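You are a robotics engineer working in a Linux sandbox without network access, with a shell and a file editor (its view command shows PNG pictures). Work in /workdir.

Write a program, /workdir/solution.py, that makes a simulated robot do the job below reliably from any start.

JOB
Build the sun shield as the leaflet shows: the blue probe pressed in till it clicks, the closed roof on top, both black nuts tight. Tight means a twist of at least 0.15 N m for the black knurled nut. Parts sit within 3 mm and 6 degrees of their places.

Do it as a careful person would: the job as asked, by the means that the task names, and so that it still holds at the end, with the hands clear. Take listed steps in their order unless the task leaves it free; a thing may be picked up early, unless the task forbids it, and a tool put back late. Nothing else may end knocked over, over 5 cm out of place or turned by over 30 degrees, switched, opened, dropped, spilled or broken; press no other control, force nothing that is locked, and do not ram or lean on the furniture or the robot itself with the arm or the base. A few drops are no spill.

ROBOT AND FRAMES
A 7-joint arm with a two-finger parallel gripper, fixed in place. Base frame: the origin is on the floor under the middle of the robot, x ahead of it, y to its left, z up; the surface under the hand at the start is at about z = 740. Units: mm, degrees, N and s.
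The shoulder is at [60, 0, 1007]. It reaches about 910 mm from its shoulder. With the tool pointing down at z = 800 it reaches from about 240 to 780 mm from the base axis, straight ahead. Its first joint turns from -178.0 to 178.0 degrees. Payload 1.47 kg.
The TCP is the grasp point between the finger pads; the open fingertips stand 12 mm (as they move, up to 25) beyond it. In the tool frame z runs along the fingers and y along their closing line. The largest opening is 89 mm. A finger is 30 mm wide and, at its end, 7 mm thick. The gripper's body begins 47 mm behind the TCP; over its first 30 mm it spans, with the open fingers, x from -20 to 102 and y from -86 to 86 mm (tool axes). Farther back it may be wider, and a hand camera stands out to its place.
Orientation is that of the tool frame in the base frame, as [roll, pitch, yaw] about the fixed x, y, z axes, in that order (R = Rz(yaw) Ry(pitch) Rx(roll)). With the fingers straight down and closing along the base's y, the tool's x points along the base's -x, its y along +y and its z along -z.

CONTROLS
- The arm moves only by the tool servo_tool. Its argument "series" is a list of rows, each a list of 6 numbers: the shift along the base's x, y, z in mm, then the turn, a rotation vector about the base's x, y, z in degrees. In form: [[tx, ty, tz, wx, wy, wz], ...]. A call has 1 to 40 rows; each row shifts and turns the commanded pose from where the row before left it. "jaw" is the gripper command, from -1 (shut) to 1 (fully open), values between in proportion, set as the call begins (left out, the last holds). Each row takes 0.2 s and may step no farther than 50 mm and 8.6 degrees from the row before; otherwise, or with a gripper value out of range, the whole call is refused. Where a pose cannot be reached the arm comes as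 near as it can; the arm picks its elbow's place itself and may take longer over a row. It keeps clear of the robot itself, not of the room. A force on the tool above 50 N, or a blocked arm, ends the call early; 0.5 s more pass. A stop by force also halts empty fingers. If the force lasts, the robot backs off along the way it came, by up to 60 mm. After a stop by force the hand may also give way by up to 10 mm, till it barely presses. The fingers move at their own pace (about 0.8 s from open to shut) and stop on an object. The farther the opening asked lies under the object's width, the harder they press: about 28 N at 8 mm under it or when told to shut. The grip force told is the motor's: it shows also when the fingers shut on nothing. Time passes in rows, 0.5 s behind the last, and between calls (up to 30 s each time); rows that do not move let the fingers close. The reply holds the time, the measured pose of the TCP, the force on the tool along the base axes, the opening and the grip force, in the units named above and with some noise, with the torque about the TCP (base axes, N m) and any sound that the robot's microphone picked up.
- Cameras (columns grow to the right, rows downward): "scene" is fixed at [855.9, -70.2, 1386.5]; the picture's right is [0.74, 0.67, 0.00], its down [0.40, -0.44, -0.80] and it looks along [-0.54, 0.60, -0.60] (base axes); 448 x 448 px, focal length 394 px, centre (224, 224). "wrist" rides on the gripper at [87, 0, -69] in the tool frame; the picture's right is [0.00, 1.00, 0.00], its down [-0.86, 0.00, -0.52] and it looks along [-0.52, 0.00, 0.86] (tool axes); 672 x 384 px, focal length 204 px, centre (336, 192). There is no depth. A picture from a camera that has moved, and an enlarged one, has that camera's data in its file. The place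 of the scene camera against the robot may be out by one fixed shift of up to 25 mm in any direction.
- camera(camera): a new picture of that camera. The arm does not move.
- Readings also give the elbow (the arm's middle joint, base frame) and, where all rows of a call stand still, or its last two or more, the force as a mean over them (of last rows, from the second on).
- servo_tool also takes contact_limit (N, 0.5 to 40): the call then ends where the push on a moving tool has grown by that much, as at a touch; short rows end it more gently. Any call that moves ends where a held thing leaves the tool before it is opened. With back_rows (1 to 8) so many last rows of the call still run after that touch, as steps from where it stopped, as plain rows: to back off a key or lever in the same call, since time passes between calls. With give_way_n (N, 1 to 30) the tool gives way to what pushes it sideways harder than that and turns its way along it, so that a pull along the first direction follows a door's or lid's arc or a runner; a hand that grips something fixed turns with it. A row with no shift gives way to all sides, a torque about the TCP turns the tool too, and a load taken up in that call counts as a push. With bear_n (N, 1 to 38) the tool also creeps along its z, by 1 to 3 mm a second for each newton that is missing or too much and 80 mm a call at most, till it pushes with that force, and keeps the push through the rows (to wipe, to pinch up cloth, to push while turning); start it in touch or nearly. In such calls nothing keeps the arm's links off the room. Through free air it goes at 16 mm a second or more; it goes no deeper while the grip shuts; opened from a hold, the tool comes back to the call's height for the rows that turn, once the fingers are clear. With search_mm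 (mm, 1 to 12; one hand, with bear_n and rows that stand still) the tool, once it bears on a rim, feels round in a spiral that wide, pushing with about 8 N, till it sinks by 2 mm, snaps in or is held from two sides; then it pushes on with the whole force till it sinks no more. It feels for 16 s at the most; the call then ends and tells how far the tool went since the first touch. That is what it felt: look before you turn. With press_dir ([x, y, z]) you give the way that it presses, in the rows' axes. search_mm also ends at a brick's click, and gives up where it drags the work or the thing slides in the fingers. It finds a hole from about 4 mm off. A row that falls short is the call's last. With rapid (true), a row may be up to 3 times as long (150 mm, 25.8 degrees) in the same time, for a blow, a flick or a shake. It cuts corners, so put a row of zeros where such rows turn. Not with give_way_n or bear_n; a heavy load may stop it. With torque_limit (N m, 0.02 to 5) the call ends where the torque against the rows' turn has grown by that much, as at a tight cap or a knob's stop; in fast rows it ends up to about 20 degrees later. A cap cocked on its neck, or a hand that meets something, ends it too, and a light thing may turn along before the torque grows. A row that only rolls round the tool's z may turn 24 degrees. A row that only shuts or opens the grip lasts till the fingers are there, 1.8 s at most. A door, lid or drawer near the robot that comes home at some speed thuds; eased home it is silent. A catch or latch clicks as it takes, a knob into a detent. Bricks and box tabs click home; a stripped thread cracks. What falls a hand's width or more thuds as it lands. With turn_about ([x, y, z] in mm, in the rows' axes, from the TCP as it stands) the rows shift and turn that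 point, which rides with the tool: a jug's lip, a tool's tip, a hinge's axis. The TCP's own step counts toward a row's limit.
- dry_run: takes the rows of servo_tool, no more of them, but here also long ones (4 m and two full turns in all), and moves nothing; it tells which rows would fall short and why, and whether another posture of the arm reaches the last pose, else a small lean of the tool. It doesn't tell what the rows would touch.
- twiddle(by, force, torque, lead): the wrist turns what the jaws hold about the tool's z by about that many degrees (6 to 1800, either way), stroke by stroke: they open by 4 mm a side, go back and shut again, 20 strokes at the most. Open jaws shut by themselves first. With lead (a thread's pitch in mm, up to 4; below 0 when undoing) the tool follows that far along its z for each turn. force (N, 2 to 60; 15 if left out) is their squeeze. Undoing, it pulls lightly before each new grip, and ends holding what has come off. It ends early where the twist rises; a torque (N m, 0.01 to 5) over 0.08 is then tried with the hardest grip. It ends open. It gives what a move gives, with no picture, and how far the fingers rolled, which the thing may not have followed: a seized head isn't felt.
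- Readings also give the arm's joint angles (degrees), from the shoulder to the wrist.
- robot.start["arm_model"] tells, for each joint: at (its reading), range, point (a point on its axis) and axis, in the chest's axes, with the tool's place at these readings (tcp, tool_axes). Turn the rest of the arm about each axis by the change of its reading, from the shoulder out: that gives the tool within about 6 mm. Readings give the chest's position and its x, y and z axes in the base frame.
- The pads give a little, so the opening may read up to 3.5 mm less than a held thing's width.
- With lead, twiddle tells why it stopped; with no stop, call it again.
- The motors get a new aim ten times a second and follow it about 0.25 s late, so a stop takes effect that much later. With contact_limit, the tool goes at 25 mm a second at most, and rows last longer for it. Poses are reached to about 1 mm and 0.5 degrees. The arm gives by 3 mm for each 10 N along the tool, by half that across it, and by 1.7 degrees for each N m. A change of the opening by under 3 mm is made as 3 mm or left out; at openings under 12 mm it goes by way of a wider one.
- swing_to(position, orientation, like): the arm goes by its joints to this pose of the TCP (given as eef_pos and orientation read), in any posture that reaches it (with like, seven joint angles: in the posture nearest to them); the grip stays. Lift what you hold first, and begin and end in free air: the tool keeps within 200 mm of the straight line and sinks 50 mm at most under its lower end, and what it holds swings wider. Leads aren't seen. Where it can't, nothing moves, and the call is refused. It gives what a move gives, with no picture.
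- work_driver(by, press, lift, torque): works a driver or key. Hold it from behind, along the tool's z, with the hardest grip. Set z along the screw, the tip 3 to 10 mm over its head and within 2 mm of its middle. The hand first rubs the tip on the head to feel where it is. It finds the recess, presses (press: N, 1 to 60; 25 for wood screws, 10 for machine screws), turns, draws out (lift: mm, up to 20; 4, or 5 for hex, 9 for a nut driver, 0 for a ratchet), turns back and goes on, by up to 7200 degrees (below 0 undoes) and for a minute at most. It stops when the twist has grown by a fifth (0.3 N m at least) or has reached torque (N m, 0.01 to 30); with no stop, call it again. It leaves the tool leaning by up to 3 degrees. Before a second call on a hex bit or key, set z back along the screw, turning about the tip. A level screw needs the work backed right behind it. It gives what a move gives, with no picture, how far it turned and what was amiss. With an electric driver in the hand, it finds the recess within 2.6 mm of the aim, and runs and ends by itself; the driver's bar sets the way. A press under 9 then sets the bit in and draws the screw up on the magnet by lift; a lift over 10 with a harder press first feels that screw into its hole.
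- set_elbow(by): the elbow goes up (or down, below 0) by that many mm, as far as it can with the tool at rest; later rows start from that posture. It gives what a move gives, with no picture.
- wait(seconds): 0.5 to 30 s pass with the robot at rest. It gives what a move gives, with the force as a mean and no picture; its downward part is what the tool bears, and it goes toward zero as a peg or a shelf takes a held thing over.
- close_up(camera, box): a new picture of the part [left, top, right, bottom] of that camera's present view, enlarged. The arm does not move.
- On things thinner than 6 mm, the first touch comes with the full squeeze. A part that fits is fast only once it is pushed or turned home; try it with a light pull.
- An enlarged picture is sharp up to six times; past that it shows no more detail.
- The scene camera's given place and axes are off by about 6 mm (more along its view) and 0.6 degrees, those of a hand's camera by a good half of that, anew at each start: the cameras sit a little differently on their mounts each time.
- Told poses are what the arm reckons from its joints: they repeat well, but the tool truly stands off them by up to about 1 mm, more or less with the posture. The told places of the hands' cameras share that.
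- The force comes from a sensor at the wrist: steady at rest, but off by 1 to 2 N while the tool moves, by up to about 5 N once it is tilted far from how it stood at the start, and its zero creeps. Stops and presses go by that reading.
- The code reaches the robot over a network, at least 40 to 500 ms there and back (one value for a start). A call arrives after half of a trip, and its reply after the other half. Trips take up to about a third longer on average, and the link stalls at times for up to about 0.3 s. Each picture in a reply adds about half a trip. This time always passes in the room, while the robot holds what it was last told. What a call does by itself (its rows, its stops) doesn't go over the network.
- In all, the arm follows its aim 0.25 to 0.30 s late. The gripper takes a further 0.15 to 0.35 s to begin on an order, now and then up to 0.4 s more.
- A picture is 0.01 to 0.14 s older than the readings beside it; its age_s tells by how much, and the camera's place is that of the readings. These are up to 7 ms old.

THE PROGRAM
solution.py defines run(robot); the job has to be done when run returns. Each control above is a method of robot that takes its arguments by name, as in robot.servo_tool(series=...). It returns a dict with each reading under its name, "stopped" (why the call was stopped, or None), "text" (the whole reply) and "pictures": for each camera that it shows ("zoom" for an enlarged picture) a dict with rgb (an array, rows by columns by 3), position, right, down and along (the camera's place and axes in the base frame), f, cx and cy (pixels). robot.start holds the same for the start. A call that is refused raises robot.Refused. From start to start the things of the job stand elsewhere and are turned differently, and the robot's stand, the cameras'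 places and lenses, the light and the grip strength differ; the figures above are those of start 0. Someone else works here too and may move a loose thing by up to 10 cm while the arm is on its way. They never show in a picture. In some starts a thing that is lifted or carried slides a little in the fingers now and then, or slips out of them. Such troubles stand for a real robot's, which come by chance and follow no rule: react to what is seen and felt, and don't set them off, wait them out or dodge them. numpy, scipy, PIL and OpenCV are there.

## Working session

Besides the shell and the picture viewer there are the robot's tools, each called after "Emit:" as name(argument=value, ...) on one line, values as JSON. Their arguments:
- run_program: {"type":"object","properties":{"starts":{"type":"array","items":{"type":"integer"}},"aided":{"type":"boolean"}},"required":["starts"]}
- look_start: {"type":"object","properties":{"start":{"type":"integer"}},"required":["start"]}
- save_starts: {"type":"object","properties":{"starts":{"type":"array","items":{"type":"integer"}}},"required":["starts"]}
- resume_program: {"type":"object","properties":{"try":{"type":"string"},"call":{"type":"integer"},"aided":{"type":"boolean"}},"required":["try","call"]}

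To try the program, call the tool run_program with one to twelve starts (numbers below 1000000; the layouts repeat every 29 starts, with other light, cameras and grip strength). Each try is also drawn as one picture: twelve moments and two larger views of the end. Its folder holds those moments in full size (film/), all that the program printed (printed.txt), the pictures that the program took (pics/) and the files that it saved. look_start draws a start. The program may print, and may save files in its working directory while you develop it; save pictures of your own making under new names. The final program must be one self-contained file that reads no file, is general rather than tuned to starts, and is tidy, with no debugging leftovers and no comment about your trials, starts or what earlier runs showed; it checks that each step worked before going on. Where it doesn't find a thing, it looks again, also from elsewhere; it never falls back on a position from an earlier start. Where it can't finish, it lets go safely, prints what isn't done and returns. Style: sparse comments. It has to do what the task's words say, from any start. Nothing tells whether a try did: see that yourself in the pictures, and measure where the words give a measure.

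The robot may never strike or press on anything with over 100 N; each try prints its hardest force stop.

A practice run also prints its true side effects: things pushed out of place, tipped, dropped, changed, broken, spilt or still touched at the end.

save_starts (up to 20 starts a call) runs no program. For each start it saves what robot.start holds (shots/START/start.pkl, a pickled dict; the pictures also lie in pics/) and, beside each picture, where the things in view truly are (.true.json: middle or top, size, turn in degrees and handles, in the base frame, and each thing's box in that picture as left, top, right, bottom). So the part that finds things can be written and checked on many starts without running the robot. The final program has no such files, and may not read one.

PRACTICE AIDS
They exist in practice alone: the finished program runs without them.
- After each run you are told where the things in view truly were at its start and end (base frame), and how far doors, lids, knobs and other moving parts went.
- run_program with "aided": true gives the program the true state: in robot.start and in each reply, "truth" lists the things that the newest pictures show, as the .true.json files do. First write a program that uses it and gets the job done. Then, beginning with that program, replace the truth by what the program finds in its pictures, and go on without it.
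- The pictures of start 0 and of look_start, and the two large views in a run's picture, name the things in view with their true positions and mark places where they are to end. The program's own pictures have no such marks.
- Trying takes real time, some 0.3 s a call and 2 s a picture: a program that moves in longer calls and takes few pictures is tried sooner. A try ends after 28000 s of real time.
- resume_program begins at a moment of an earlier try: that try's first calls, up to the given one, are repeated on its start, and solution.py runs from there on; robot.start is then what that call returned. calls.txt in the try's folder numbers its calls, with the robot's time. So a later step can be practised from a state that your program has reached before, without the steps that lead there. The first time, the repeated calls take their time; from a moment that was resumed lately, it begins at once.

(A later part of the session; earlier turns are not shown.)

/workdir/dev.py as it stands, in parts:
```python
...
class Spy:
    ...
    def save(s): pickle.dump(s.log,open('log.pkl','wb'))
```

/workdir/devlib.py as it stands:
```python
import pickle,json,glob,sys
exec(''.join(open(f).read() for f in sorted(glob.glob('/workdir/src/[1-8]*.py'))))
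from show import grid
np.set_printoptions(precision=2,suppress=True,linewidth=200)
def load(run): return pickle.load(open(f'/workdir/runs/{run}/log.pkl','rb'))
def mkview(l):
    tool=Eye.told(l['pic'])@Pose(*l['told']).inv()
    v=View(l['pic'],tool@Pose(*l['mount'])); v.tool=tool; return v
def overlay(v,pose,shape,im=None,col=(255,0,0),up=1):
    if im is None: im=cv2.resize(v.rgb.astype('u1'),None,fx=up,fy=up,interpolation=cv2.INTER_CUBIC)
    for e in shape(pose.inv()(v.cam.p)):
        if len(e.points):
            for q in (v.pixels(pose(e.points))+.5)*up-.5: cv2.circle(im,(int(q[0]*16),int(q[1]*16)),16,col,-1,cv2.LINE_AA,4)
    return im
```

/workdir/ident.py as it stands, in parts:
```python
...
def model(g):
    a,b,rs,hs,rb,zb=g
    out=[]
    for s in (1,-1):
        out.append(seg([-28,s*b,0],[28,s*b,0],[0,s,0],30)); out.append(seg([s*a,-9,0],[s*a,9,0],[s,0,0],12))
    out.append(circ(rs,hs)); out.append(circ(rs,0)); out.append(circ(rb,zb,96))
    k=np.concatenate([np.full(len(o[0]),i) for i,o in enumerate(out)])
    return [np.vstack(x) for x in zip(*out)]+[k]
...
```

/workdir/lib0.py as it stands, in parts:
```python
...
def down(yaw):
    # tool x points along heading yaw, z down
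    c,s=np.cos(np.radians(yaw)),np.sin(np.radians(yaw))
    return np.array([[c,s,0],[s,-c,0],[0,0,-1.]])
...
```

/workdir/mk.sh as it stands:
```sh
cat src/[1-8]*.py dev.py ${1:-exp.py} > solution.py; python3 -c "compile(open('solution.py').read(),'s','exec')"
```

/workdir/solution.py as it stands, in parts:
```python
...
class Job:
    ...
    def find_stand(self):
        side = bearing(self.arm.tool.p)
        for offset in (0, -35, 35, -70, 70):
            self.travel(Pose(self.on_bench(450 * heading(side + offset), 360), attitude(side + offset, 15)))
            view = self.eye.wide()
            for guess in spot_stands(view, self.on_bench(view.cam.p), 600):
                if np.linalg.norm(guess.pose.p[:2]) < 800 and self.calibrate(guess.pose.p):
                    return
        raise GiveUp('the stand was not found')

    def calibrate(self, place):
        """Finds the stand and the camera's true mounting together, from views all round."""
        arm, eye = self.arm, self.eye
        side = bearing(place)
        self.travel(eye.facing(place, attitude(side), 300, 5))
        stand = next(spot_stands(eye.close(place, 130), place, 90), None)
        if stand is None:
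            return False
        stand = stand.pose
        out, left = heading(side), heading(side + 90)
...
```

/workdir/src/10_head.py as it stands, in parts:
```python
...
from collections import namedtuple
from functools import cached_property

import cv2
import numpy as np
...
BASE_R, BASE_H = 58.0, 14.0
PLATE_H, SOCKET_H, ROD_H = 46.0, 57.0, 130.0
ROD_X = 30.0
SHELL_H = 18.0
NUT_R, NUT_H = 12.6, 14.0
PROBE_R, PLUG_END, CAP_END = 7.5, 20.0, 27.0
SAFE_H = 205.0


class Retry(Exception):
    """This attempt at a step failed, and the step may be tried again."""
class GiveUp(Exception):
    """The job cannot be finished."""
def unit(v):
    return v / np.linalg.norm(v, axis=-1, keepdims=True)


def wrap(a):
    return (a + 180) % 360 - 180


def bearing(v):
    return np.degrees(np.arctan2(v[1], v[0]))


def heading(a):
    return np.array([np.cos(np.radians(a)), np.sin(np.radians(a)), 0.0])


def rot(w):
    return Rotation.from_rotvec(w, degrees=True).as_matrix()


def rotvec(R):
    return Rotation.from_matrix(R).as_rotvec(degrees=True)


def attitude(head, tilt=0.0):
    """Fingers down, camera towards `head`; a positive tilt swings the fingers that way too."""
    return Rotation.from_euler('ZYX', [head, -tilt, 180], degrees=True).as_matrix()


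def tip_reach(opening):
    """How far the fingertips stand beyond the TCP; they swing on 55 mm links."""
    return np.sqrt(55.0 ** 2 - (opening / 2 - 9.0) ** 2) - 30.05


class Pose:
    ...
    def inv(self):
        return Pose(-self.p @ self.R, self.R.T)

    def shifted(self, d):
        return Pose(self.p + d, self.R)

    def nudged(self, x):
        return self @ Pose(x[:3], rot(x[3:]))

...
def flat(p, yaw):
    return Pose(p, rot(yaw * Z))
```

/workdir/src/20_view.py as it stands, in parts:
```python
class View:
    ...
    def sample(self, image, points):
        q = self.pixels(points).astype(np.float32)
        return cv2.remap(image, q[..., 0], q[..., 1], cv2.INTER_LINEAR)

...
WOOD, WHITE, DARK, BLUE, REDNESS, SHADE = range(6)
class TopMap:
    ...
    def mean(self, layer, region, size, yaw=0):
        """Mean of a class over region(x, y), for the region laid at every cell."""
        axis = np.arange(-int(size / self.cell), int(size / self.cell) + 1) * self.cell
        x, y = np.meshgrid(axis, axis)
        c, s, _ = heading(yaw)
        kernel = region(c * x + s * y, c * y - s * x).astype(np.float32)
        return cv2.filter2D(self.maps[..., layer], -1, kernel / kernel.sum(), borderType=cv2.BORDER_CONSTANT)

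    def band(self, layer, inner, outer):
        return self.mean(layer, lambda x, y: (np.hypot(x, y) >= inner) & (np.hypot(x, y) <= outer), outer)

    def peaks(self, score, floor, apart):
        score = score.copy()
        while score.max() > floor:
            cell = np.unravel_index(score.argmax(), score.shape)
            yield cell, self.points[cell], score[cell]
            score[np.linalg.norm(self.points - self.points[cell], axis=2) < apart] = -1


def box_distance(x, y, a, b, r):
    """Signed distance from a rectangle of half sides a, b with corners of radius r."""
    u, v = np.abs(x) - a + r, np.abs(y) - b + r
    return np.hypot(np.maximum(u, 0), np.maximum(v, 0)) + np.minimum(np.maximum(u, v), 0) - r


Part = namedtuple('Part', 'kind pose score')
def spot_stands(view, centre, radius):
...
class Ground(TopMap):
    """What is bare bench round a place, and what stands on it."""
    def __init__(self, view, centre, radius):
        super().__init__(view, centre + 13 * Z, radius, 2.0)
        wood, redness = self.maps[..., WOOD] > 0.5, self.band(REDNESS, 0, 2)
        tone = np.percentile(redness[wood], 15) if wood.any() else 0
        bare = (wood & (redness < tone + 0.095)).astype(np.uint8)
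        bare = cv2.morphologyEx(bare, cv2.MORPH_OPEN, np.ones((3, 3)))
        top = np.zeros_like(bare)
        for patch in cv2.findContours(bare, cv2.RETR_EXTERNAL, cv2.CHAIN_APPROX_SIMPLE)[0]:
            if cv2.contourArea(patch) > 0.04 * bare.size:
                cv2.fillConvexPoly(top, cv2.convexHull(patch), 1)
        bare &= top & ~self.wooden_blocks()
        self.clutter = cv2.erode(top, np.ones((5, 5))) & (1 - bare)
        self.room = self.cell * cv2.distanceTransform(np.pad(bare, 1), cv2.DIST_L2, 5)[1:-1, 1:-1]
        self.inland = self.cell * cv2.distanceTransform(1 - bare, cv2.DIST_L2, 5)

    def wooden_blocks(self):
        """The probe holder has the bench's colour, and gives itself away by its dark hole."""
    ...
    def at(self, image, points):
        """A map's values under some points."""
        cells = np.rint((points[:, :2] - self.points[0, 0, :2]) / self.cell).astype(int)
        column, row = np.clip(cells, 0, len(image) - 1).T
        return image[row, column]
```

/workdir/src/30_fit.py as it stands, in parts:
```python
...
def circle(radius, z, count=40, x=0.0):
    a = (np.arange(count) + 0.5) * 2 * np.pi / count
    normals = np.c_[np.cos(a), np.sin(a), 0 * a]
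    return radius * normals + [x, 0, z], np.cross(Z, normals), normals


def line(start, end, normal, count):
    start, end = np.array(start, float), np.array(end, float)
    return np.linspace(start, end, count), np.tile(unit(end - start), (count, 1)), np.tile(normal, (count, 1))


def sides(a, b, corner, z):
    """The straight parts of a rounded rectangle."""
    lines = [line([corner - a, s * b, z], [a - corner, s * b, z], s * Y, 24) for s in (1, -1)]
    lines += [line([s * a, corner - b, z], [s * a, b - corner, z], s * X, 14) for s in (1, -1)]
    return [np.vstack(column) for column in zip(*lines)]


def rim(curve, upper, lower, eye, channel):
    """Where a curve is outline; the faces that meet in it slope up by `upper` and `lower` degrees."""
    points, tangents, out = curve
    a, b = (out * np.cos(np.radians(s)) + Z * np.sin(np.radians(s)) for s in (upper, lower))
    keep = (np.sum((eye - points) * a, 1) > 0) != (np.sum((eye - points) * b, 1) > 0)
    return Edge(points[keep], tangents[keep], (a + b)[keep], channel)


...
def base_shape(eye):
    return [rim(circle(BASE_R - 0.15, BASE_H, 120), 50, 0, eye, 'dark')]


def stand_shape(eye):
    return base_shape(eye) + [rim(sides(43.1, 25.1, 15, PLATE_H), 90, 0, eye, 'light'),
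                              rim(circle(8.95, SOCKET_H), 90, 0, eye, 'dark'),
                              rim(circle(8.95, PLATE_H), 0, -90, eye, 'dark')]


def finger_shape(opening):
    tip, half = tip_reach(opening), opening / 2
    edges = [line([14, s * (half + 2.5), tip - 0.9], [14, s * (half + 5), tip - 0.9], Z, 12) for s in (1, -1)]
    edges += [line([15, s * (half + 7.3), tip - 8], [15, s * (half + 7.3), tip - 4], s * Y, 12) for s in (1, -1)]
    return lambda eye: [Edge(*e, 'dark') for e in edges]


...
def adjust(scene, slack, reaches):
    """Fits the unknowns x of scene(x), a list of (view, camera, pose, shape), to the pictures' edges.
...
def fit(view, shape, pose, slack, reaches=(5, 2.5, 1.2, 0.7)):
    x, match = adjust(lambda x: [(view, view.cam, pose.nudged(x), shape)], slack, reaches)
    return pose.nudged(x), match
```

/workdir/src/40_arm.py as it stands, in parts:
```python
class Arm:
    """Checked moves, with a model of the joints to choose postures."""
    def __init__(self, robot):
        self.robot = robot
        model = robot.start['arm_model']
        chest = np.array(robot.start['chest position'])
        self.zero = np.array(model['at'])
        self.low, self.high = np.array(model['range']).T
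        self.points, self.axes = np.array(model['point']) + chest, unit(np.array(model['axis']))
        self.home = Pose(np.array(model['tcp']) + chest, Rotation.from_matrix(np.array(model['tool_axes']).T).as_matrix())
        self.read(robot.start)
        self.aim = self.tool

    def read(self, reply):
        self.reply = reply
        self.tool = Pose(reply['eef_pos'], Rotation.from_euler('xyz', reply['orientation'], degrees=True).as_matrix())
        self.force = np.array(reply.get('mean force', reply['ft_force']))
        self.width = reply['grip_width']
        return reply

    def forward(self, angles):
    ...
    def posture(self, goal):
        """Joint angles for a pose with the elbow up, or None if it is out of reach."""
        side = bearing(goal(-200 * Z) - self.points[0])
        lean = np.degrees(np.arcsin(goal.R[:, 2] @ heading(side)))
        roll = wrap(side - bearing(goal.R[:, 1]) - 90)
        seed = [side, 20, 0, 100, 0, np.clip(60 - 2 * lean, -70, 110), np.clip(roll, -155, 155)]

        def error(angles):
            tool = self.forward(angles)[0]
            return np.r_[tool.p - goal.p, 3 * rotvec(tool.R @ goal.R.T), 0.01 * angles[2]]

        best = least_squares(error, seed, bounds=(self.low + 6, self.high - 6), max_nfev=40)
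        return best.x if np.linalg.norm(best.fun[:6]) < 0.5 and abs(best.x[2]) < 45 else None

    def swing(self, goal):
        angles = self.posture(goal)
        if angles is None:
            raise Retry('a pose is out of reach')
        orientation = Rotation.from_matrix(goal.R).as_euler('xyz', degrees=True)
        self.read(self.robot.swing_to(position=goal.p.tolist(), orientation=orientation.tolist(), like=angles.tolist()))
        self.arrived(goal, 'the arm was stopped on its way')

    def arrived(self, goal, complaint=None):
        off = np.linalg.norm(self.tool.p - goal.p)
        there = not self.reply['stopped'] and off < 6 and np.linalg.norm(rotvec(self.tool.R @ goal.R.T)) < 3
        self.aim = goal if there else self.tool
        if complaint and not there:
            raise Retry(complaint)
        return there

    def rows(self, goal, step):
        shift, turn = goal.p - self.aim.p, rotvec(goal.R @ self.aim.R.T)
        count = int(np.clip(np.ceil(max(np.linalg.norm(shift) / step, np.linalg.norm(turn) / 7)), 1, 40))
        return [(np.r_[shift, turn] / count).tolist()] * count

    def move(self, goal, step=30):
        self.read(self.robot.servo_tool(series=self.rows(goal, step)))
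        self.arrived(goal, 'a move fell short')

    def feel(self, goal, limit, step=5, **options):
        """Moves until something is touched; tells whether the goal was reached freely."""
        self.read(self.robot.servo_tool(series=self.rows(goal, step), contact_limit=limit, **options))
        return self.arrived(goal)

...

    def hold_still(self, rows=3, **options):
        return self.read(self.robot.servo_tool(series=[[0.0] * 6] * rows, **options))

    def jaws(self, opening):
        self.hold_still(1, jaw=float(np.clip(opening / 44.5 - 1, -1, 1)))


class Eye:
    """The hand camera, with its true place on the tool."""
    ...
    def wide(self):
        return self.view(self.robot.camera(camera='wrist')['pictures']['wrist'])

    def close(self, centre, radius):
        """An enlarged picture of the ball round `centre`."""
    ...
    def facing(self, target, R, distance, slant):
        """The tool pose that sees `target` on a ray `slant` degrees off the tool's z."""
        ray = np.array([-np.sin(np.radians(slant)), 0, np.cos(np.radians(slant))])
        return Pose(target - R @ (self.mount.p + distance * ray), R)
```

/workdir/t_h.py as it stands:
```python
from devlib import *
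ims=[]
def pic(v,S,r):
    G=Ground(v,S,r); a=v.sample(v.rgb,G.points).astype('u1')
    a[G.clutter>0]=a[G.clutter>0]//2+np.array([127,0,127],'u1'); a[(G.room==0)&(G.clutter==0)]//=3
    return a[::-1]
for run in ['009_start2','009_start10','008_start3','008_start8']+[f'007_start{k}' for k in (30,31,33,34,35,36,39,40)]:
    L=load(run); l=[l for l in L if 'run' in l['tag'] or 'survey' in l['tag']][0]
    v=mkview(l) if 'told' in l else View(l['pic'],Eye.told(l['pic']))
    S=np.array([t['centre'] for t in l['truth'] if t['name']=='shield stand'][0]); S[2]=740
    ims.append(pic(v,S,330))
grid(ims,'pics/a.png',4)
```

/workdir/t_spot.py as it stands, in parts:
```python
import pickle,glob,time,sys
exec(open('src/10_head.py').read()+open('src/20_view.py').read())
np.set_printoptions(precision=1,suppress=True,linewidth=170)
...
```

View /workdir/pics/a.png

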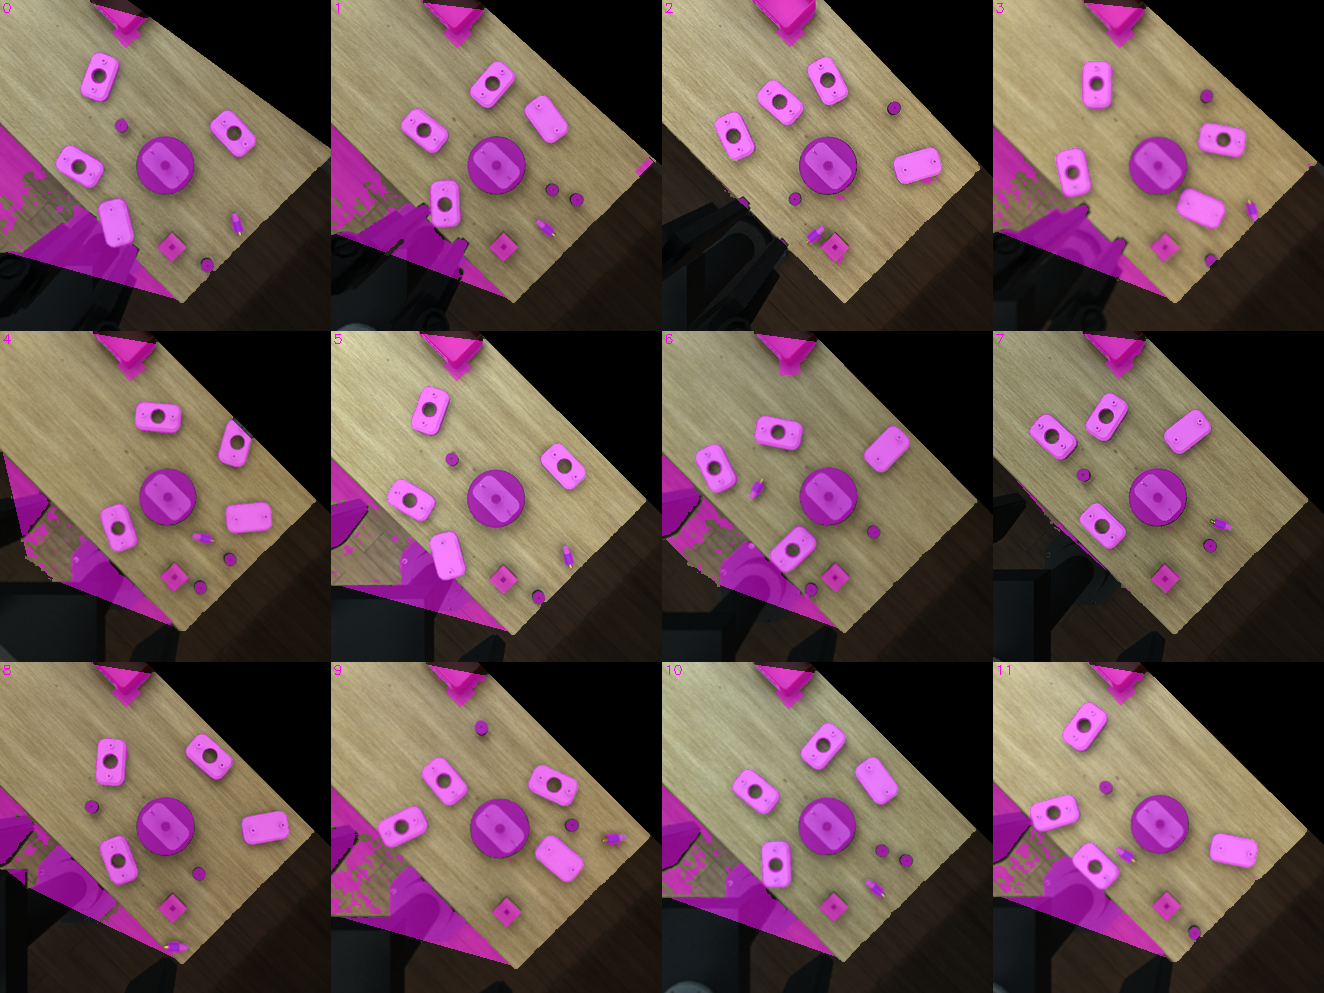

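```bash
cd /workdir && python3 - <<'EOF'
s=open('src/20_view.py').read()
old=s[s.index("        bare = (wood & (redness"):s.index("        self.clutter =")]
new='''        sure = (wood & (redness < tone + 0.07) & (self.band(SHADE, 0, 4) > -0.3)).astype(np.uint8)
        sure = cv2.morphologyEx(sure, cv2.MORPH_OPEN, np.ones((7, 7)))
        top = np.zeros_like(sure)
        patches = [c for c in cv2.findContours(sure, cv2.RETR_EXTERNAL, cv2.CHAIN_APPROX_SIMPLE)[0]
                   if cv2.contourArea(c) > 0.02 * sure.size]
        if patches:
            cv2.fillConvexPoly(top, cv2.convexHull(np.vstack(patches)), 1)
        bare = top & (wood & (redness < tone + 0.13) & ~self.wooden_blocks())
'''
s=s.replace(old,new)
open('src/20_view.py','w').write(s)
EOF
python3 t_h.py
```

```text
(no output)
```

View /workdir/pics/a.png

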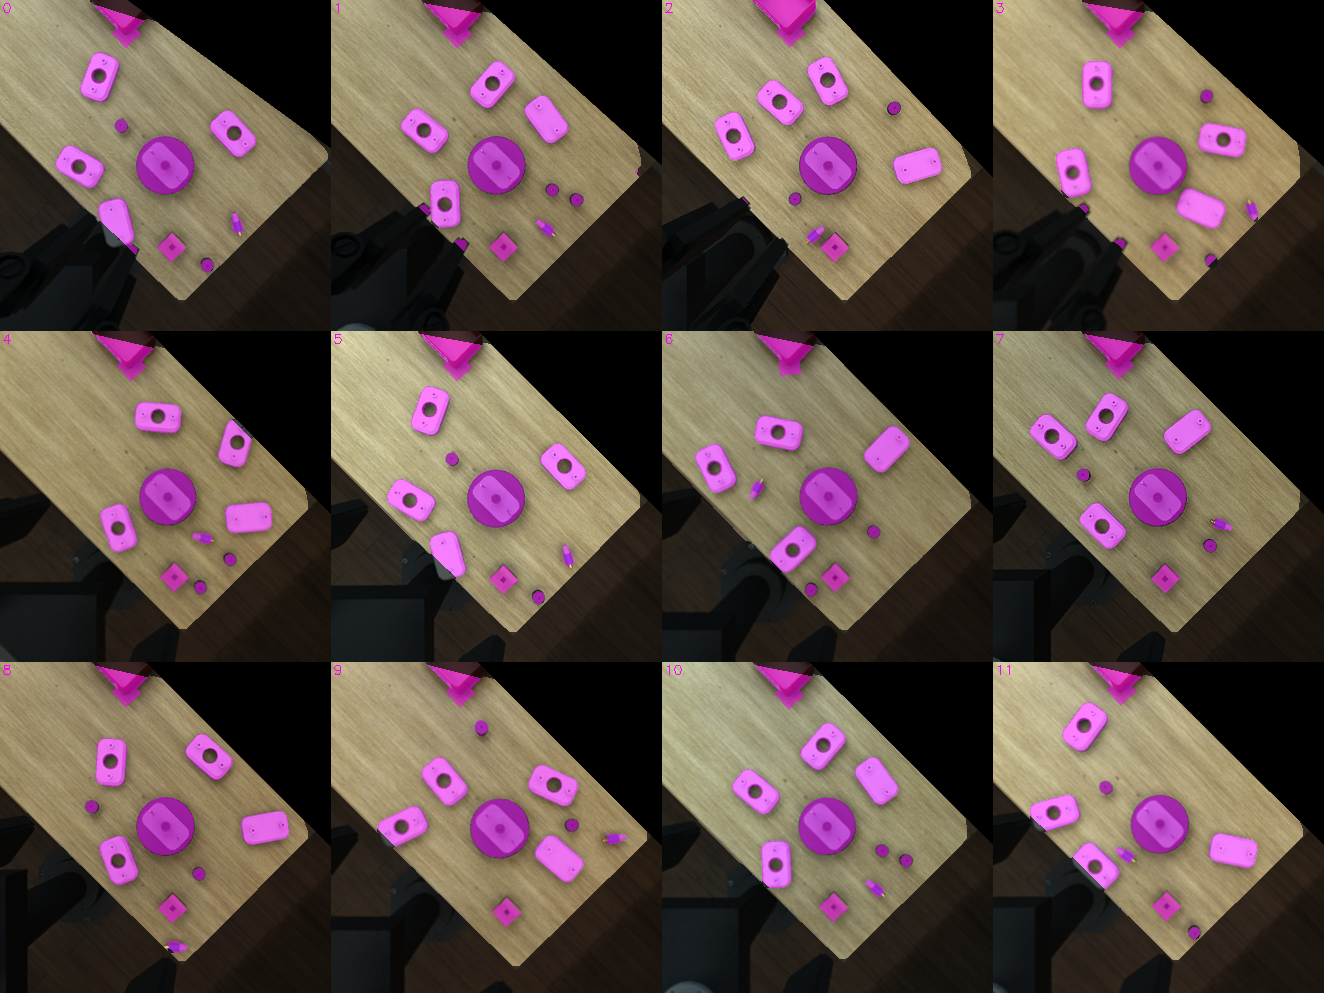

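```bash
cd /workdir && cat > src/45_grip.py <<'EOF'
# How to spot and fit each kind of part, its radius, and the half sizes of its footprint in its own frame.
Kind = namedtuple('Kind', 'spot shape radius footprint')
KINDS = {'ring': Kind(spot_shells, ring_shape, 54, [46, 28, np.inf]),
         'roof': Kind(spot_shells, roof_shape, 54, [46, 28, np.inf]),
         'nut': Kind(spot_nuts, nut_shape, 18, [NUT_R, NUT_R, np.inf]),
         'probe': Kind(spot_probes, probe_shape, 30, [np.inf, PROBE_R, CAP_END])}

# A grip that is not `ready` only serves to carry the part to a better place on the bench.
Grip = namedtuple('Grip', 'tool width ready cost')


def hand_points(opening):
    """Points that fill the fingers, linkage, body and camera, in the tool frame."""
    tip, half = tip_reach(opening), opening / 2
    boxes = [((-15, 15), (half, half + 7), (tip - 41, tip)),
             ((-9, 9), (half + 7, half + 14), (tip - 41, tip - 9)),
             ((-15, 15), (half, half + 19), (tip - 60, tip - 41)),
             ((-15, 15), (0, 56 + 0.35 * opening), (-70, -40)),
             ((-21, 29), (0, 52), (-80, -47)),
             ((-58, 40), (0, 52), (-140, -80)),
             ((40, 108), (0, 22), (-125, -66))]
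    grids = [np.meshgrid(*(np.linspace(a, b, int((b - a) / 8) + 2) for a, b in box)) for box in boxes]
    points = np.vstack([np.reshape(grid, (3, -1)).T for grid in grids])
    return np.vstack([points, points * [1, -1, 1]])


def pinch(point, floor, head, tilt, width, inset):
    """The tool pose that closes round `point`, the pads' lowest corner `inset` beside it and at height `floor`."""
    R, lean = attitude(head, tilt), np.sign(tilt)
    corner = np.r_[(point - lean * inset * heading(head))[:2], floor]
    return Pose(corner - R @ [-15 * lean, 0, tip_reach(width)], R)


def grips(kind, pose, bench):
    if kind == 'nut':
        for head in range(0, 360, 15):
            for tilt in TILTS:
                yield Grip(pinch(pose.p, bench + (2 if tilt else 4), head, tilt, 24, 5), 24, True, abs(tilt))
    elif kind == 'probe':
        cap = bearing(pose.R[:, 2])
        yield Grip(pinch(pose.p, bench + 1.5, cap, -22, 15, 17), 15, True, 0)
        for tilt in TILTS:
            for head in (cap, cap + 180):
                yield Grip(pinch(pose.p, bench + 1.5, head, tilt, 15, 5), 15, False, 20 + abs(tilt))
                yield Grip(pinch(pose(3.5 * Z), bench + 1.5, head + 90, tilt, 47, 4), 47, False, 35 + abs(tilt))
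    else:
        for head in (pose.yaw, pose.yaw + 180):
            # Off centre, so that the gripper's body fits between the rods.
            yield Grip(pinch(pose.p - 4.5 * heading(head), bench + 2, head, 0, 56, 0), 56, True, 0)
            for tilt in TILTS:
                for shift in (0, -18, 18):
                    tool = pinch(pose.p + shift * heading(head), bench + 1.5, head, tilt, 56, 4)
                    yield Grip(tool, 56, False, 20 + abs(tilt) + abs(shift) / 2)
                for turn in (0, 45, 90, 135):
                    for x in (ROD_X, -ROD_X):
                        yield Grip(pinch(pose(x * X), bench + 14.7, head + turn, tilt, 12, 2.5), 12, False, 60 + abs(tilt))


EOF
python3 - <<'EOF'
s=open('src/10_head.py').read()
s=s.replace("SAFE_H = 205.0\n","""ROOF_TOP = PLATE_H + 4 * SHELL_H
PITCH, TORQUE = 0.7, 0.22

SAFE_H, HOVER, SPARE = 205.0, 45.0, 9.0
TILTS = (0, 12, -12, 22, 32)
""")
open('src/10_head.py','w').write(s)
s=open('src/40_arm.py').read()
s=s.replace("""        self.low, self.high = np.array(model['range']).T
""","""        self.low, self.high = (np.array(model['range']) + [6, -6]).T
        self.low[3] = 36  # keeps the elbow from locking straight
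""")
s=s.replace("bounds=(self.low + 6, self.high - 6)","bounds=(self.low, self.high)")
s=s.replace("""        self.read(self.robot.swing_to(position=goal.p.tolist(), orientation=orientation.tolist(), like=angles.tolist()))
        self.arrived""","""        try:
            self.read(self.robot.swing_to(position=goal.p.tolist(), orientation=orientation.tolist(),
                                          like=angles.tolist()))
        except self.robot.Refused:
            raise Retry('the arm cannot swing to a pose') from None
        self.arrived""")
a=s.index("    def feel("); b=s.index("    def hold_still")
s=s[:a]+'''    def feel(self, goal, limit, step=5):
        """Moves until something is touched; tells whether the goal was reached freely."""
        start, way = self.aim.p, unit(goal.p - self.aim.p + 1e-9)
        self.read(self.robot.servo_tool(series=self.rows(goal, step), contact_limit=limit))
        if self.arrived(goal):
            return True
        if 'as much as was asked' in self.reply['text']:
            self.aim = Pose(start + way * ((self.tool.p - start) @ way), goal.R)
        return False

    def settle(self, goal):
        """Moves in free air and takes out what the joints' sticking leaves over."""
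        self.move(goal, 10)
        for _ in range(3):
            miss = goal.p - self.tool.p
            if np.linalg.norm(miss[:2]) < 0.5 and abs(miss[2]) < 1:
                break
            self.aim = goal.shifted(-0.6 * miss)
            self.move(goal)

    def lower(self, height, limit):
        """Goes down to `height` or on to something firm, and yields to what pushes from the side."""
        for _ in range(6):
            before = self.tool.p[2]
            if self.feel(Pose(np.r_[self.aim.p[:2], height], self.aim.R), limit, 3):
                return
            self.hold_still()
            side = np.r_[(self.force - self.idle)[:2], 0]
            if np.linalg.norm(side) > 1.2:
                self.move(self.aim.shifted(0.2 * side))
            elif before - self.tool.p[2] < 1:
                return

    def tare(self):
        self.hold_still()
        self.idle = self.force

'''+s[b:]
s=s.replace("        self.aim = self.tool\n\n    def read","        self.aim, self.idle = self.tool, self.force\n\n    def read")
s=s.replace("""        self.width = reply['grip_width']
""","""        self.width = reply['grip_width']
        self.heard += [line for line in reply['text'].splitlines() if line.startswith('heard')]
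""").replace("        self.read(robot.start)\n","        self.heard = []\n        self.read(robot.start)\n")
open('src/40_arm.py','w').write(s)
s=open('src/30_fit.py').read()
s=s.rstrip('\n')+'''


def fit_lying(view, shape, pose):
    """Fits a part that lies on the bench: it can only shift and turn in that plane."""
    def moved(x):
        return Pose(pose.p + [x[0], x[1], 0], rot(x[2] * Z) @ pose.R)

    x, match = adjust(lambda x: [(view, view.cam, moved(x), shape)], [5, 5, 6], (6, 3, 1.5, 0.7))
    return moved(x), match


'''
open('src/30_fit.py','w').write(s)
EOF
cat > src/50_job.py <<'EOF'
class Bench:
    """Moves over the bench and finds things on it."""

    def __init__(self, robot):
        self.robot = robot
        self.arm = Arm(robot)
        self.eye = Eye(robot, self.arm)
        self.level = 740.0
        self.stand = None
        self.stacked = 0
        self.ground = None

    def note(self, *a):
        print(self.arm.reply['t'], *a)

    def point(self, p, height=0.0):
        return np.array([p[0], p[1], self.level + height])

    def side(self, p):
        return bearing(p - self.arm.points[0])

    def above(self, pose):
        """The pose lifted to the safe height, and drawn in as far as the arm's reach demands."""
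        height = max(pose.p[2] - self.level, SAFE_H)
        for pull in (0, 12, 24, 40):
            lifted = Pose(self.point(pose.p - pull * heading(self.side(pose.p)), height), pose.R)
            if self.arm.posture(lifted) is not None:
                return lifted
        return None

    def rise(self):
        arm = self.arm
        if arm.tool.p[2] < self.level + SAFE_H - 5:
            top = self.above(arm.aim) or Pose(self.point(arm.aim.p, SAFE_H), arm.aim.R)
            if np.linalg.norm((top.p - arm.aim.p)[:2]) > 1:
                arm.move(arm.aim.shifted(25 * Z))
            arm.move(top, 25)

    def travel(self, goal):
        """Goes to a pose by way of the safe height, and comes down with care."""
        self.rise()
        top = self.above(goal)
        if top is None:
            raise Retry('a place is out of reach')
        self.arm.swing(top)
        if np.linalg.norm(top.p - goal.p) > 1 and not self.arm.feel(goal, 6):
            raise Retry('the hand met something on its way down')

    def clearance(self, points):
        """The least distance of some points from the stand and what has been built on it."""
        x, y, z = self.stand.inv()(points).T
        rod = np.hypot(np.abs(x) - ROD_X, y) - (NUT_R if self.stacked == 4 else 2)
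        solids = [(np.hypot(x, y) - BASE_R, BASE_H + 2), (rod, ROD_H + 2 * (self.stacked == 4)),
                  (box_distance(x, y, 46, 28, 14), PLATE_H + self.stacked * SHELL_H),
                  (np.hypot(x, y) - 9, SOCKET_H + PLUG_END + CAP_END - 10)]
        return min(np.maximum(distance, z - top).min() for distance, top in solids)

    def workable(self, tool, hand):
        """Whether the hand can come down to a pose, clear of the stand and with its wrist bent."""
        if self.clearance(tool(hand)) < 6:
            return False
        hover = tool.shifted(HOVER * Z)
        postures = [self.arm.posture(tool), self.arm.posture(hover)]
        if any(angles is None or abs(angles[5]) < 15 for angles in postures):
            return False
        top = self.above(hover)
        return top is not None and self.clearance(Pose((top.p + hover.p) / 2, tool.R)(hand)) > 6

    def look_down(self, p, distance):
        """Puts the camera over a place, or as near to that as the arm reaches."""
        for tilt in (16, 26, 36, 46):
            goal = self.eye.facing(self.point(p), attitude(self.side(p), tilt), distance, 16)
            goal.p[2] = max(goal.p[2], self.level + SAFE_H)
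            if self.arm.posture(goal) is not None:
                return self.travel(goal)
        raise Retry('a viewpoint is out of reach')

    def find_stand(self):
        side = self.side(self.arm.tool.p)
        for offset in (0, -35, 35, -70, 70, 0):
            self.travel(Pose(self.point(450 * heading(side + offset), 360), attitude(side + offset, 15)))
            view = self.eye.wide()
            for guess in spot_stands(view, self.point(view.cam.p), 600):
                try:
                    if np.linalg.norm(guess.pose.p[:2]) < 800:
                        return self.calibrate(guess.pose.p)
                except Retry as trouble:
                    print(f'Looking for the stand: {trouble}.')
        raise GiveUp('the stand was not found')

    def calibrate(self, place):
        """Finds the stand and the camera's true mounting together, from views all round."""
        arm, eye = self.arm, self.eye
        side = self.side(place)
        self.travel(eye.facing(place, attitude(side), 300, 5))
        stand = next(spot_stands(eye.close(place, 130), place, 90), None)
        if stand is None:
            raise Retry('it is not where it seemed to be')
        stand = stand.pose
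        out, left = heading(side), heading(side + 90)
        over = stand(SAFE_H * Z) - 40 * out
        views, fingers = [], []
        arm.jaws(20)
        for shift, turn, tilt in ((0, 0, 0), (-90 * left, 0, 0), (-40 * left, -90, 0), (70 * out, -125, 0),
                                  (70 * out, 125, 0), (40 * left, 90, 0), (90 * left, 0, 0), (-50 * out, 0, 20)):
            self.travel(Pose(over + shift, attitude(side + turn, tilt)))
            views.append(eye.close(stand(30 * Z), 62))
            if abs(turn) >= 90:
                view = eye.close(arm.tool([12, 0, 20]), 14)
                behind = view.sample(view.classes, view.tool([[[14, y, 32] for y in range(-24, 25, 4)]]))
                if behind[..., DARK].mean() < 0.1:
                    fingers.append((view, finger_shape(arm.width)))

        def scene(x):
            mount, pose = eye.told_mount.nudged(x[:6]), stand.nudged(np.r_[x[6:9], 0, 0, x[9]])
            return ([(v, v.tool @ mount, pose, stand_shape) for v in views]
                    + [(v, v.tool @ mount, v.tool, shape) for v, shape in fingers])

        x, match = adjust(scene, [3, 3, 5, 0.2, 0.2, 0.2, 20, 20, 20, 10], (10, 7, 4, 2, 1.2, 0.8))
        self.note('calibrate', x, match, len(fingers))
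        if match < 0.55:
            raise Retry('the views of it do not agree')
        eye.mount = eye.told_mount.nudged(x[:6])
        self.stand = stand.nudged(np.r_[x[6:9], 0, 0, x[9]])
        self.level = self.stand.p[2]
        self.note('stand', self.stand.p, self.stand.yaw)

    def shell_seat(self, index):
        return self.stand.shifted((PLATE_H + index * SHELL_H) * Z)

    def view_stand(self, head):
        self.travel(self.eye.facing(self.stand.p, attitude(head, 4), 300, 4))
        return self.eye.close(self.stand(60 * Z), 62)

    def track_stand(self, head):
        """The stand is loose, so it is measured again before each part goes on."""
        view = self.view_stand(head)
        for _ in range(2):
            stand, match = fit_lying(view, base_shape if self.stacked else plate_shape, self.stand)
            if match > 0.4:
                break
            found = next(spot_stands(self.eye.wide(), self.stand.p, 200), None)
            if found is None:
                raise Retry('the stand is out of sight')
            self.stand = flat(found.pose.p, self.stand.yaw)
            view = self.view_stand(head)
        else:
            raise Retry('the stand cannot be made out')
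        self.note('track', self.stand.inv()(stand.p), wrap(stand.yaw - self.stand.yaw), match)
        self.stand = flat(stand.p, self.stand.yaw if self.stacked else stand.yaw)
        if self.stacked:
            shell, match = fit_lying(view, roof_shape, self.shell_seat(self.stacked - 1))
            turn = wrap(shell.yaw - self.stand.yaw)
            self.note('   top', self.stand.inv()(shell.p), turn, match)
            if match > 0.4:
                self.stand = flat(stand.p, shell.yaw - np.clip(turn, -0.6, 0.6))

    def search(self, kind):
        """Yields loose parts of a kind, each with a map of its neighbourhood, from one viewpoint after another."""
        out, left = heading(self.side(self.stand.p)), heading(self.side(self.stand.p) + 90)
        for shift in (0 * out, 130 * out, 220 * left, -140 * left, -110 * out, 400 * left - 100 * out):
            self.look_down(self.stand.p + shift, 420)
            view = self.eye.wide()
            self.ground = Ground(view, self.stand.p + shift, 420)
            parts = [p for p in KINDS[kind].spot(view, self.stand.p + shift, 420) if p.kind == kind]
            parts = [(np.linalg.norm((p.pose.p - self.stand.p)[:2]), p) for p in parts]
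            for distance, part in sorted(parts, key=lambda entry: entry[0] + 2000 * max(0.85 - entry[1].score, 0)):
                if distance > 50 and np.linalg.norm((part.pose.p - self.arm.points[0])[:2]) < 880:
                    self.look_down(part.pose.p, 295)
                    part = self.locate(part, 0.55)
                    if part:
                        yield part, Ground(self.eye.wide(), self.point(part.pose.p), 150)

    def locate(self, part, floor):
        kind = KINDS[part.kind]
        pose, match = fit_lying(self.eye.close(part.pose(5 * Z), kind.radius + 8), kind.shape, part.pose)
        self.note('locate', part.kind, pose.p, pose.p - part.pose.p, match)
        if part.kind == 'nut':
            pose = Pose(pose.p, part.pose.R)
        return Part(part.kind, pose, match) if match > floor else None


class Hand:
    """Picks parts up, keeps track of how they sit in the fingers, and puts them down."""

    def __init__(self, bench):
        self.bench, self.arm, self.eye = bench, bench.arm, bench.eye
        self.note = bench.note
        self.part = self.grip = self.held = None
        self.failed = []

    def holding(self):
        return self.held is not None and self.arm.width > 5

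    def fetch(self, kind):
        for _ in range(3):
            part, ground = next(self.bench.search(kind), (None, None))
            if part is None:
                raise GiveUp(f'no loose {kind} was found')
            self.pick(part, self.choose_grip(part, ground))
            if self.grip.ready:
                return
            self.put_down()
        raise Retry(f'the {kind} could not be taken the right way')

    def choose_grip(self, part, ground):
        bench, options = self.bench, []
        for grip in grips(part.kind, part.pose, bench.level):
            hand = hand_points(grip.width + SPARE)
            points = grip.tool(hand)
            low = points[points[:, 2] < bench.level + 16]
            low = low[np.any(np.abs(part.pose.inv()(low)) > np.add(KINDS[part.kind].footprint, 5), axis=1)]
            crowding = min(ground.at(ground.clutter, low).sum(), 8)
            overhang = min(ground.at(ground.inland, grip.tool([[108, 0, -66]]))[0], 60)
            awkward = abs(wrap(grip.tool.yaw - bench.side(part.pose.p)))
            tried = sum(np.linalg.norm(grip.tool.p - t.p) < 8 and np.linalg.norm(rotvec(grip.tool.R @ t.R.T)) < 20
                        for t in self.failed)
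            options.append((grip.cost + 12 * crowding + overhang / 10 + awkward / 45 + 25 * tried, grip, hand))
        for cost, grip, hand in sorted(options, key=lambda option: option[0]):
            if bench.workable(grip.tool, hand):
                self.note('grip', part.kind, grip.width, grip.ready, grip.cost, round(cost, 1), grip.tool.yaw)
                return grip
        raise Retry(f'the {part.kind} lies out of reach')

    def pick(self, part, grip):
        arm, bench = self.arm, self.bench
        arm.jaws(grip.width + SPARE)
        self.failed.append(grip.tool)
        held = grip.tool.inv() @ part.pose
        bench.travel(grip.tool.shifted(HOVER * Z))
        for height in (20, 0, None):
            seen = bench.locate(part, 0.4)
            if seen is None or np.linalg.norm(seen.pose.p - part.pose.p) > 4:
                self.failed.pop()
                raise Retry(f'the {part.kind} has moved')
            part, grip = seen, grip._replace(tool=seen.pose @ held.inv())
            if height is not None and not arm.feel(grip.tool.shifted(height * Z), 5, 4) and arm.tool.p[2] > grip.tool.p[2] + 1.5:
                raise Retry('the fingers met something')
        self.part, self.grip, self.held = part, grip, arm.tool.inv() @ part.pose
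        arm.jaws(0)
        if abs(arm.width - grip.width) > 4:
            self.release()
            raise Retry(f'the fingers missed the {part.kind}')
        arm.move(arm.aim.shifted(25 * Z), 8)
        if not self.holding():
            raise Retry(f'the {part.kind} stayed on the bench')
        self.failed.pop()

    def measure(self):
        """Sees how the part sits in the fingers now."""
        kind, round_part = KINDS[self.part.kind], self.part.kind in ('nut', 'probe')
        if not self.holding():
            raise Retry(f'the {self.part.kind} slipped out')
        view = self.eye.close((self.arm.tool @ self.held)(5 * Z), kind.radius + 6)

        def moved(x):
            return Pose(self.held.p + x[:3], rot(x[3:]) @ self.held.R)

        x, match = adjust(lambda x: [(view, view.cam, view.tool @ moved(x), kind.shape)],
                          [5, 0.5, 4, 0.5, 8, 0.3 if round_part else 1], (8, 4, 2, 1.2, 0.7))
        self.note('held', moved(x).p, x, match)
        self.bench.robot.log[-1]['fit'] = (self.part.kind, (view.tool @ moved(x)).p, (view.tool @ moved(x)).R)
        if match < 0.4:
            raise Retry(f'the {self.part.kind} sits badly in the fingers')
        self.held = moved(x)

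    def release(self):
        self.arm.jaws(max(self.arm.width, self.grip.width) + SPARE)
        self.held = None

    def free_places(self):
        """Yields tool poses that put the held part on bare bench, where it can be taken for assembly."""
        bench, ground, part = self.bench, self.bench.ground, self.part
        hand = hand_points(self.grip.width + SPARE)
        radius = np.linalg.norm((ground.points - self.arm.points[0])[..., :2], axis=2)
        nearness = 2 - np.linalg.norm(ground.points - part.pose.p, axis=2) / 1000
        free = (ground.room > KINDS[part.kind].radius + 22) & (radius > 380) & (radius < 670)
        for _, place, _ in ground.peaks(nearness * free, 0, 30):
            for turn in (0, 45, -45, 90, -90, 135, -135, 180):
                carry = flat(place * [1, 1, 0], turn) @ Pose(part.pose.p * [-1, -1, 0])
                ready = (g for g in grips(part.kind, carry @ part.pose, bench.level) if g.ready)
                if (bench.workable(carry @ self.grip.tool, hand)
                        and any(bench.workable(g.tool, hand_points(g.width + SPARE)) for g in ready)):
                    yield carry @ self.grip.tool
                    break

    def put_down(self):
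        for tool in islice(self.free_places(), 4):
            self.bench.travel(tool.shifted(HOVER * Z))
            self.arm.feel(tool.shifted(-2 * Z), 4, 3)
            self.note('put down', tool.p, self.arm.tool.p - tool.p)
            if not self.holding() or self.arm.tool.p[2] < tool.p[2] + 8:
                self.release()
                return self.bench.rise()
        raise GiveUp(f'there is no room to put the {self.part.kind} down')


class Assembly:
    def __init__(self, robot):
        self.robot = robot
        self.bench = Bench(robot)
        self.hand = Hand(self.bench)
        self.arm, self.eye = self.bench.arm, self.bench.eye
        self.note = self.bench.note

    def along_rods(self):
        """The hand's heading along the line of the rods that is the shorter turn from its present one."""
        yaw = self.bench.stand.yaw
        return min((yaw, yaw + 180), key=lambda head: abs(wrap(head - self.arm.tool.yaw)))

    def upright(self, place, head):
        """A seat at `place` for the held round part, rolled so that the hand points towards `head`."""
        R = attitude(head) @ self.hand.held.R
        swing = np.cross(R[:, 2], Z)
        angle = np.degrees(np.arctan2(np.linalg.norm(swing), R[2, 2]))
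        return Pose(place, rot(angle * unit(swing + 1e-12)) @ R)

    def height(self):
        """The held part's height over the bench."""
        return (self.arm.tool @ self.hand.held).p[2] - self.bench.level

    def enter(self, seat, mouth):
        """Brings the held part over its seat and feels for the way in, which it meets at height `mouth`."""
        arm, hand = self.arm, self.hand

        def tool(height, dx=0, dy=0, turn=0):
            place = self.bench.point(seat.p + self.bench.stand.R @ [dx, dy, 0], height)
            return Pose(place, rot(turn * Z) @ seat.R) @ hand.held.inv()

        hand.measure()
        self.bench.travel(tool(mouth + 14))
        arm.tare()
        for offset in SEARCH:
            hand.measure()
            arm.settle(tool(mouth + 2.5, *offset))
            arm.feel(arm.aim.shifted(-9 * Z), 4, 1.5)
            self.note('enter', offset, self.bench.stand.inv()((arm.tool @ hand.held).p), arm.force - arm.idle)
            if self.height() < mouth - 2.5:
                return
            arm.move(arm.aim.shifted(5 * Z))
        raise Retry(f'the {hand.part.kind} did not find its way in')

    def sink(self, height, limit):
        self.arm.lower(self.arm.tool.p[2] + height - self.height(), limit)
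        self.note('sink', self.bench.stand.inv()((self.arm.tool @ self.hand.held).p), self.arm.force - self.arm.idle)

    def seated(self, kind, seat, view):
        """The part's pose if it is seen near its seat, else None."""
        pose, match = fit(view, KINDS[kind].shape, seat, [2, 2, 4, 1, 1, 2], (5, 2.5, 1.2, 0.7))
        self.note('seated?', kind, self.bench.stand.inv()(pose.p), rotvec(pose.R @ seat.R.T), match)
        self.robot.log[-1]['fit'] = (kind, pose.p, pose.R)
        off = pose.p - seat.p
        return pose if match > 0.4 and np.linalg.norm(off[:2]) < 3 and pose.R[2, 2] > 0.99 else None

    def insert_probe(self):
        arm, bench, hand = self.arm, self.bench, self.hand
        side = bench.side(bench.stand.p)
        head = min((bench.stand.yaw + 90, bench.stand.yaw - 90), key=lambda h: abs(wrap(h - side)))
        hand.fetch('probe')
        bench.track_stand(head)
        self.enter(self.upright(bench.stand.p, head), SOCKET_H + PLUG_END)
        self.sink(SOCKET_H + 6, 5)
        hand.measure()
        self.sink(SOCKET_H + 4, 12)
        hand.measure()
        print(arm.heard)
        hand.release()
        arm.move(arm.aim.shifted(-30 * heading(head) + 10 * Z), 10)
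        self.seated('probe', self.upright2(), self.eye.close(bench.stand(70 * Z), 35))
        bench.rise()
        arm.jaws(0)
        G = Pose(bench.stand((SOCKET_H + 10 + CAP_END + tip_reach(0) + 15) * Z), attitude(self.along_rods()))
        bench.travel(G)
        for lim in (4, 15, 30):
            arm.feel(G.shifted(-30 * Z), lim, 1.5)
            self.note('press', lim, bench.stand.inv()(arm.tool([0, 0, tip_reach(0)])), arm.force, arm.heard)
        bench.rise()
        return True

    def upright2(self):
        return self.bench.stand.shifted((SOCKET_H + 10) * Z)

    def stack(self, kind):
        arm, bench, hand = self.arm, self.bench, self.hand
        hand.fetch(kind)
        head = self.along_rods()
        bench.track_stand(head)
        seat = bench.shell_seat(bench.stacked)
        if (seat @ hand.held.inv()).R[:, 0] @ heading(head) < 0:
            seat = flat(seat.p, seat.yaw + 180)
        self.enter(seat, ROD_H)
        self.sink(seat.p[2] - bench.level - 3, 5)
        hand.release()
        pose = self.seated(kind, seat, bench.view_stand(head))
        bench.stacked += 1
        return True

    def fasten(self, x):
        arm, bench, hand = self.arm, self.bench, self.hand
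        hand.fetch('nut')
        side = bench.side(bench.stand.p)
        bench.track_stand(side)
        hand.measure()
        seats = [self.upright(bench.stand([x, 0, ROD_H]), side + turn) for turn in (0, 45, -45, 90, -90)]
        seat = next(s for s in seats if bench.workable(s @ hand.held.inv(), hand_points(24)[:1]))
        self.enter(seat, ROD_H)
        self.sink(ROOF_TOP, 4)
        nut = Pose((arm.tool @ hand.held).p)
        hand.release()
        if arm.tool.R[2, 2] > -0.995:
            bench.travel(pinch(nut.p, nut.p[2] + 20, side, 0, 24, 0))
        for _ in range(12):
            nut = self.seated('nut', nut, self.eye.close(nut(8 * Z), 22))
            nut = Pose(nut.p)
            arm.settle(pinch(nut.p, nut.p[2] + 4, side, 0, 24, 0))
            reply = arm.read(self.robot.twiddle(by=360, torque=TORQUE, lead=PITCH))
            arm.aim = arm.tool
            nut = nut.shifted(-PITCH * Z)
            if 'rose to the torque' in reply['text']:
                break
        self.seated('nut', nut, self.eye.close(nut(8 * Z), 22))
        bench.rise()
        return True

    def attempt(self, name, action):
        for _ in range(ATTEMPTS):
            try:
                if self.hand.holding():
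                    self.hand.put_down()
                self.hand.held = None
                if action():
                    return
            except Retry as trouble:
                print(f'{name}: {trouble}; trying again.')
        raise GiveUp('too many attempts failed')

    def build(self):
        self.bench.find_stand()
        self.attempt('probe', self.insert_probe)
        for kind in ('ring', 'ring', 'ring', 'roof'):
            self.attempt(kind, lambda: self.stack(kind))
        for x in (ROD_X, -ROD_X):
            self.attempt('nut', lambda: self.fasten(x))


EOF
python3 - <<'EOF'
s=open('src/10_head.py').read()
s=s.replace("from functools import cached_property\n","from functools import cached_property\nfrom itertools import islice\n")
s=s.replace("TILTS = (0, 12, -12, 22, 32)\n","""TILTS = (0, 12, -12, 22, 32)
ATTEMPTS = 8
# Shifts along and across the line of the rods, and turns, to try when a part does not go in.
SEARCH = [(0, 0, 0), (0, 0, 0), (0, 1.1, 0), (0, -1.1, 0), (1.1, 0, 0), (-1.1, 0, 0), (0, 0, 1.2), (0, 0, -1.2),
          (1.4, 1.4, 0), (-1.4, -1.4, 0), (1.4, -1.4, 0), (-1.4, 1.4, 0)]
""")
open('src/10_head.py','w').write(s)
s=open('src/30_fit.py').read()
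a=s.index('def stand_shape'); b=s.index('def finger_shape')
s=s[:a]+'''def plate_shape(eye):
    return base_shape(eye) + [rim(sides(43.1, 25.1, 15, PLATE_H), 90, 0, eye, 'light')]


def stand_shape(eye):
    return plate_shape(eye) + [rim(circle(8.95, SOCKET_H), 90, 0, eye, 'dark'),
                               rim(circle(8.95, PLATE_H), 0, -90, eye, 'dark')]


'''+s[b:]
open('src/30_fit.py','w').write(s)
EOF
cat > exp.py <<'EOF'
def run(robot):
    spy=Spy(robot); job=Assembly(spy); spy.job=job
    try:
        job.build()
    finally:
        spy.save()
EOF
sh mk.sh
```

```text
(no output)
```

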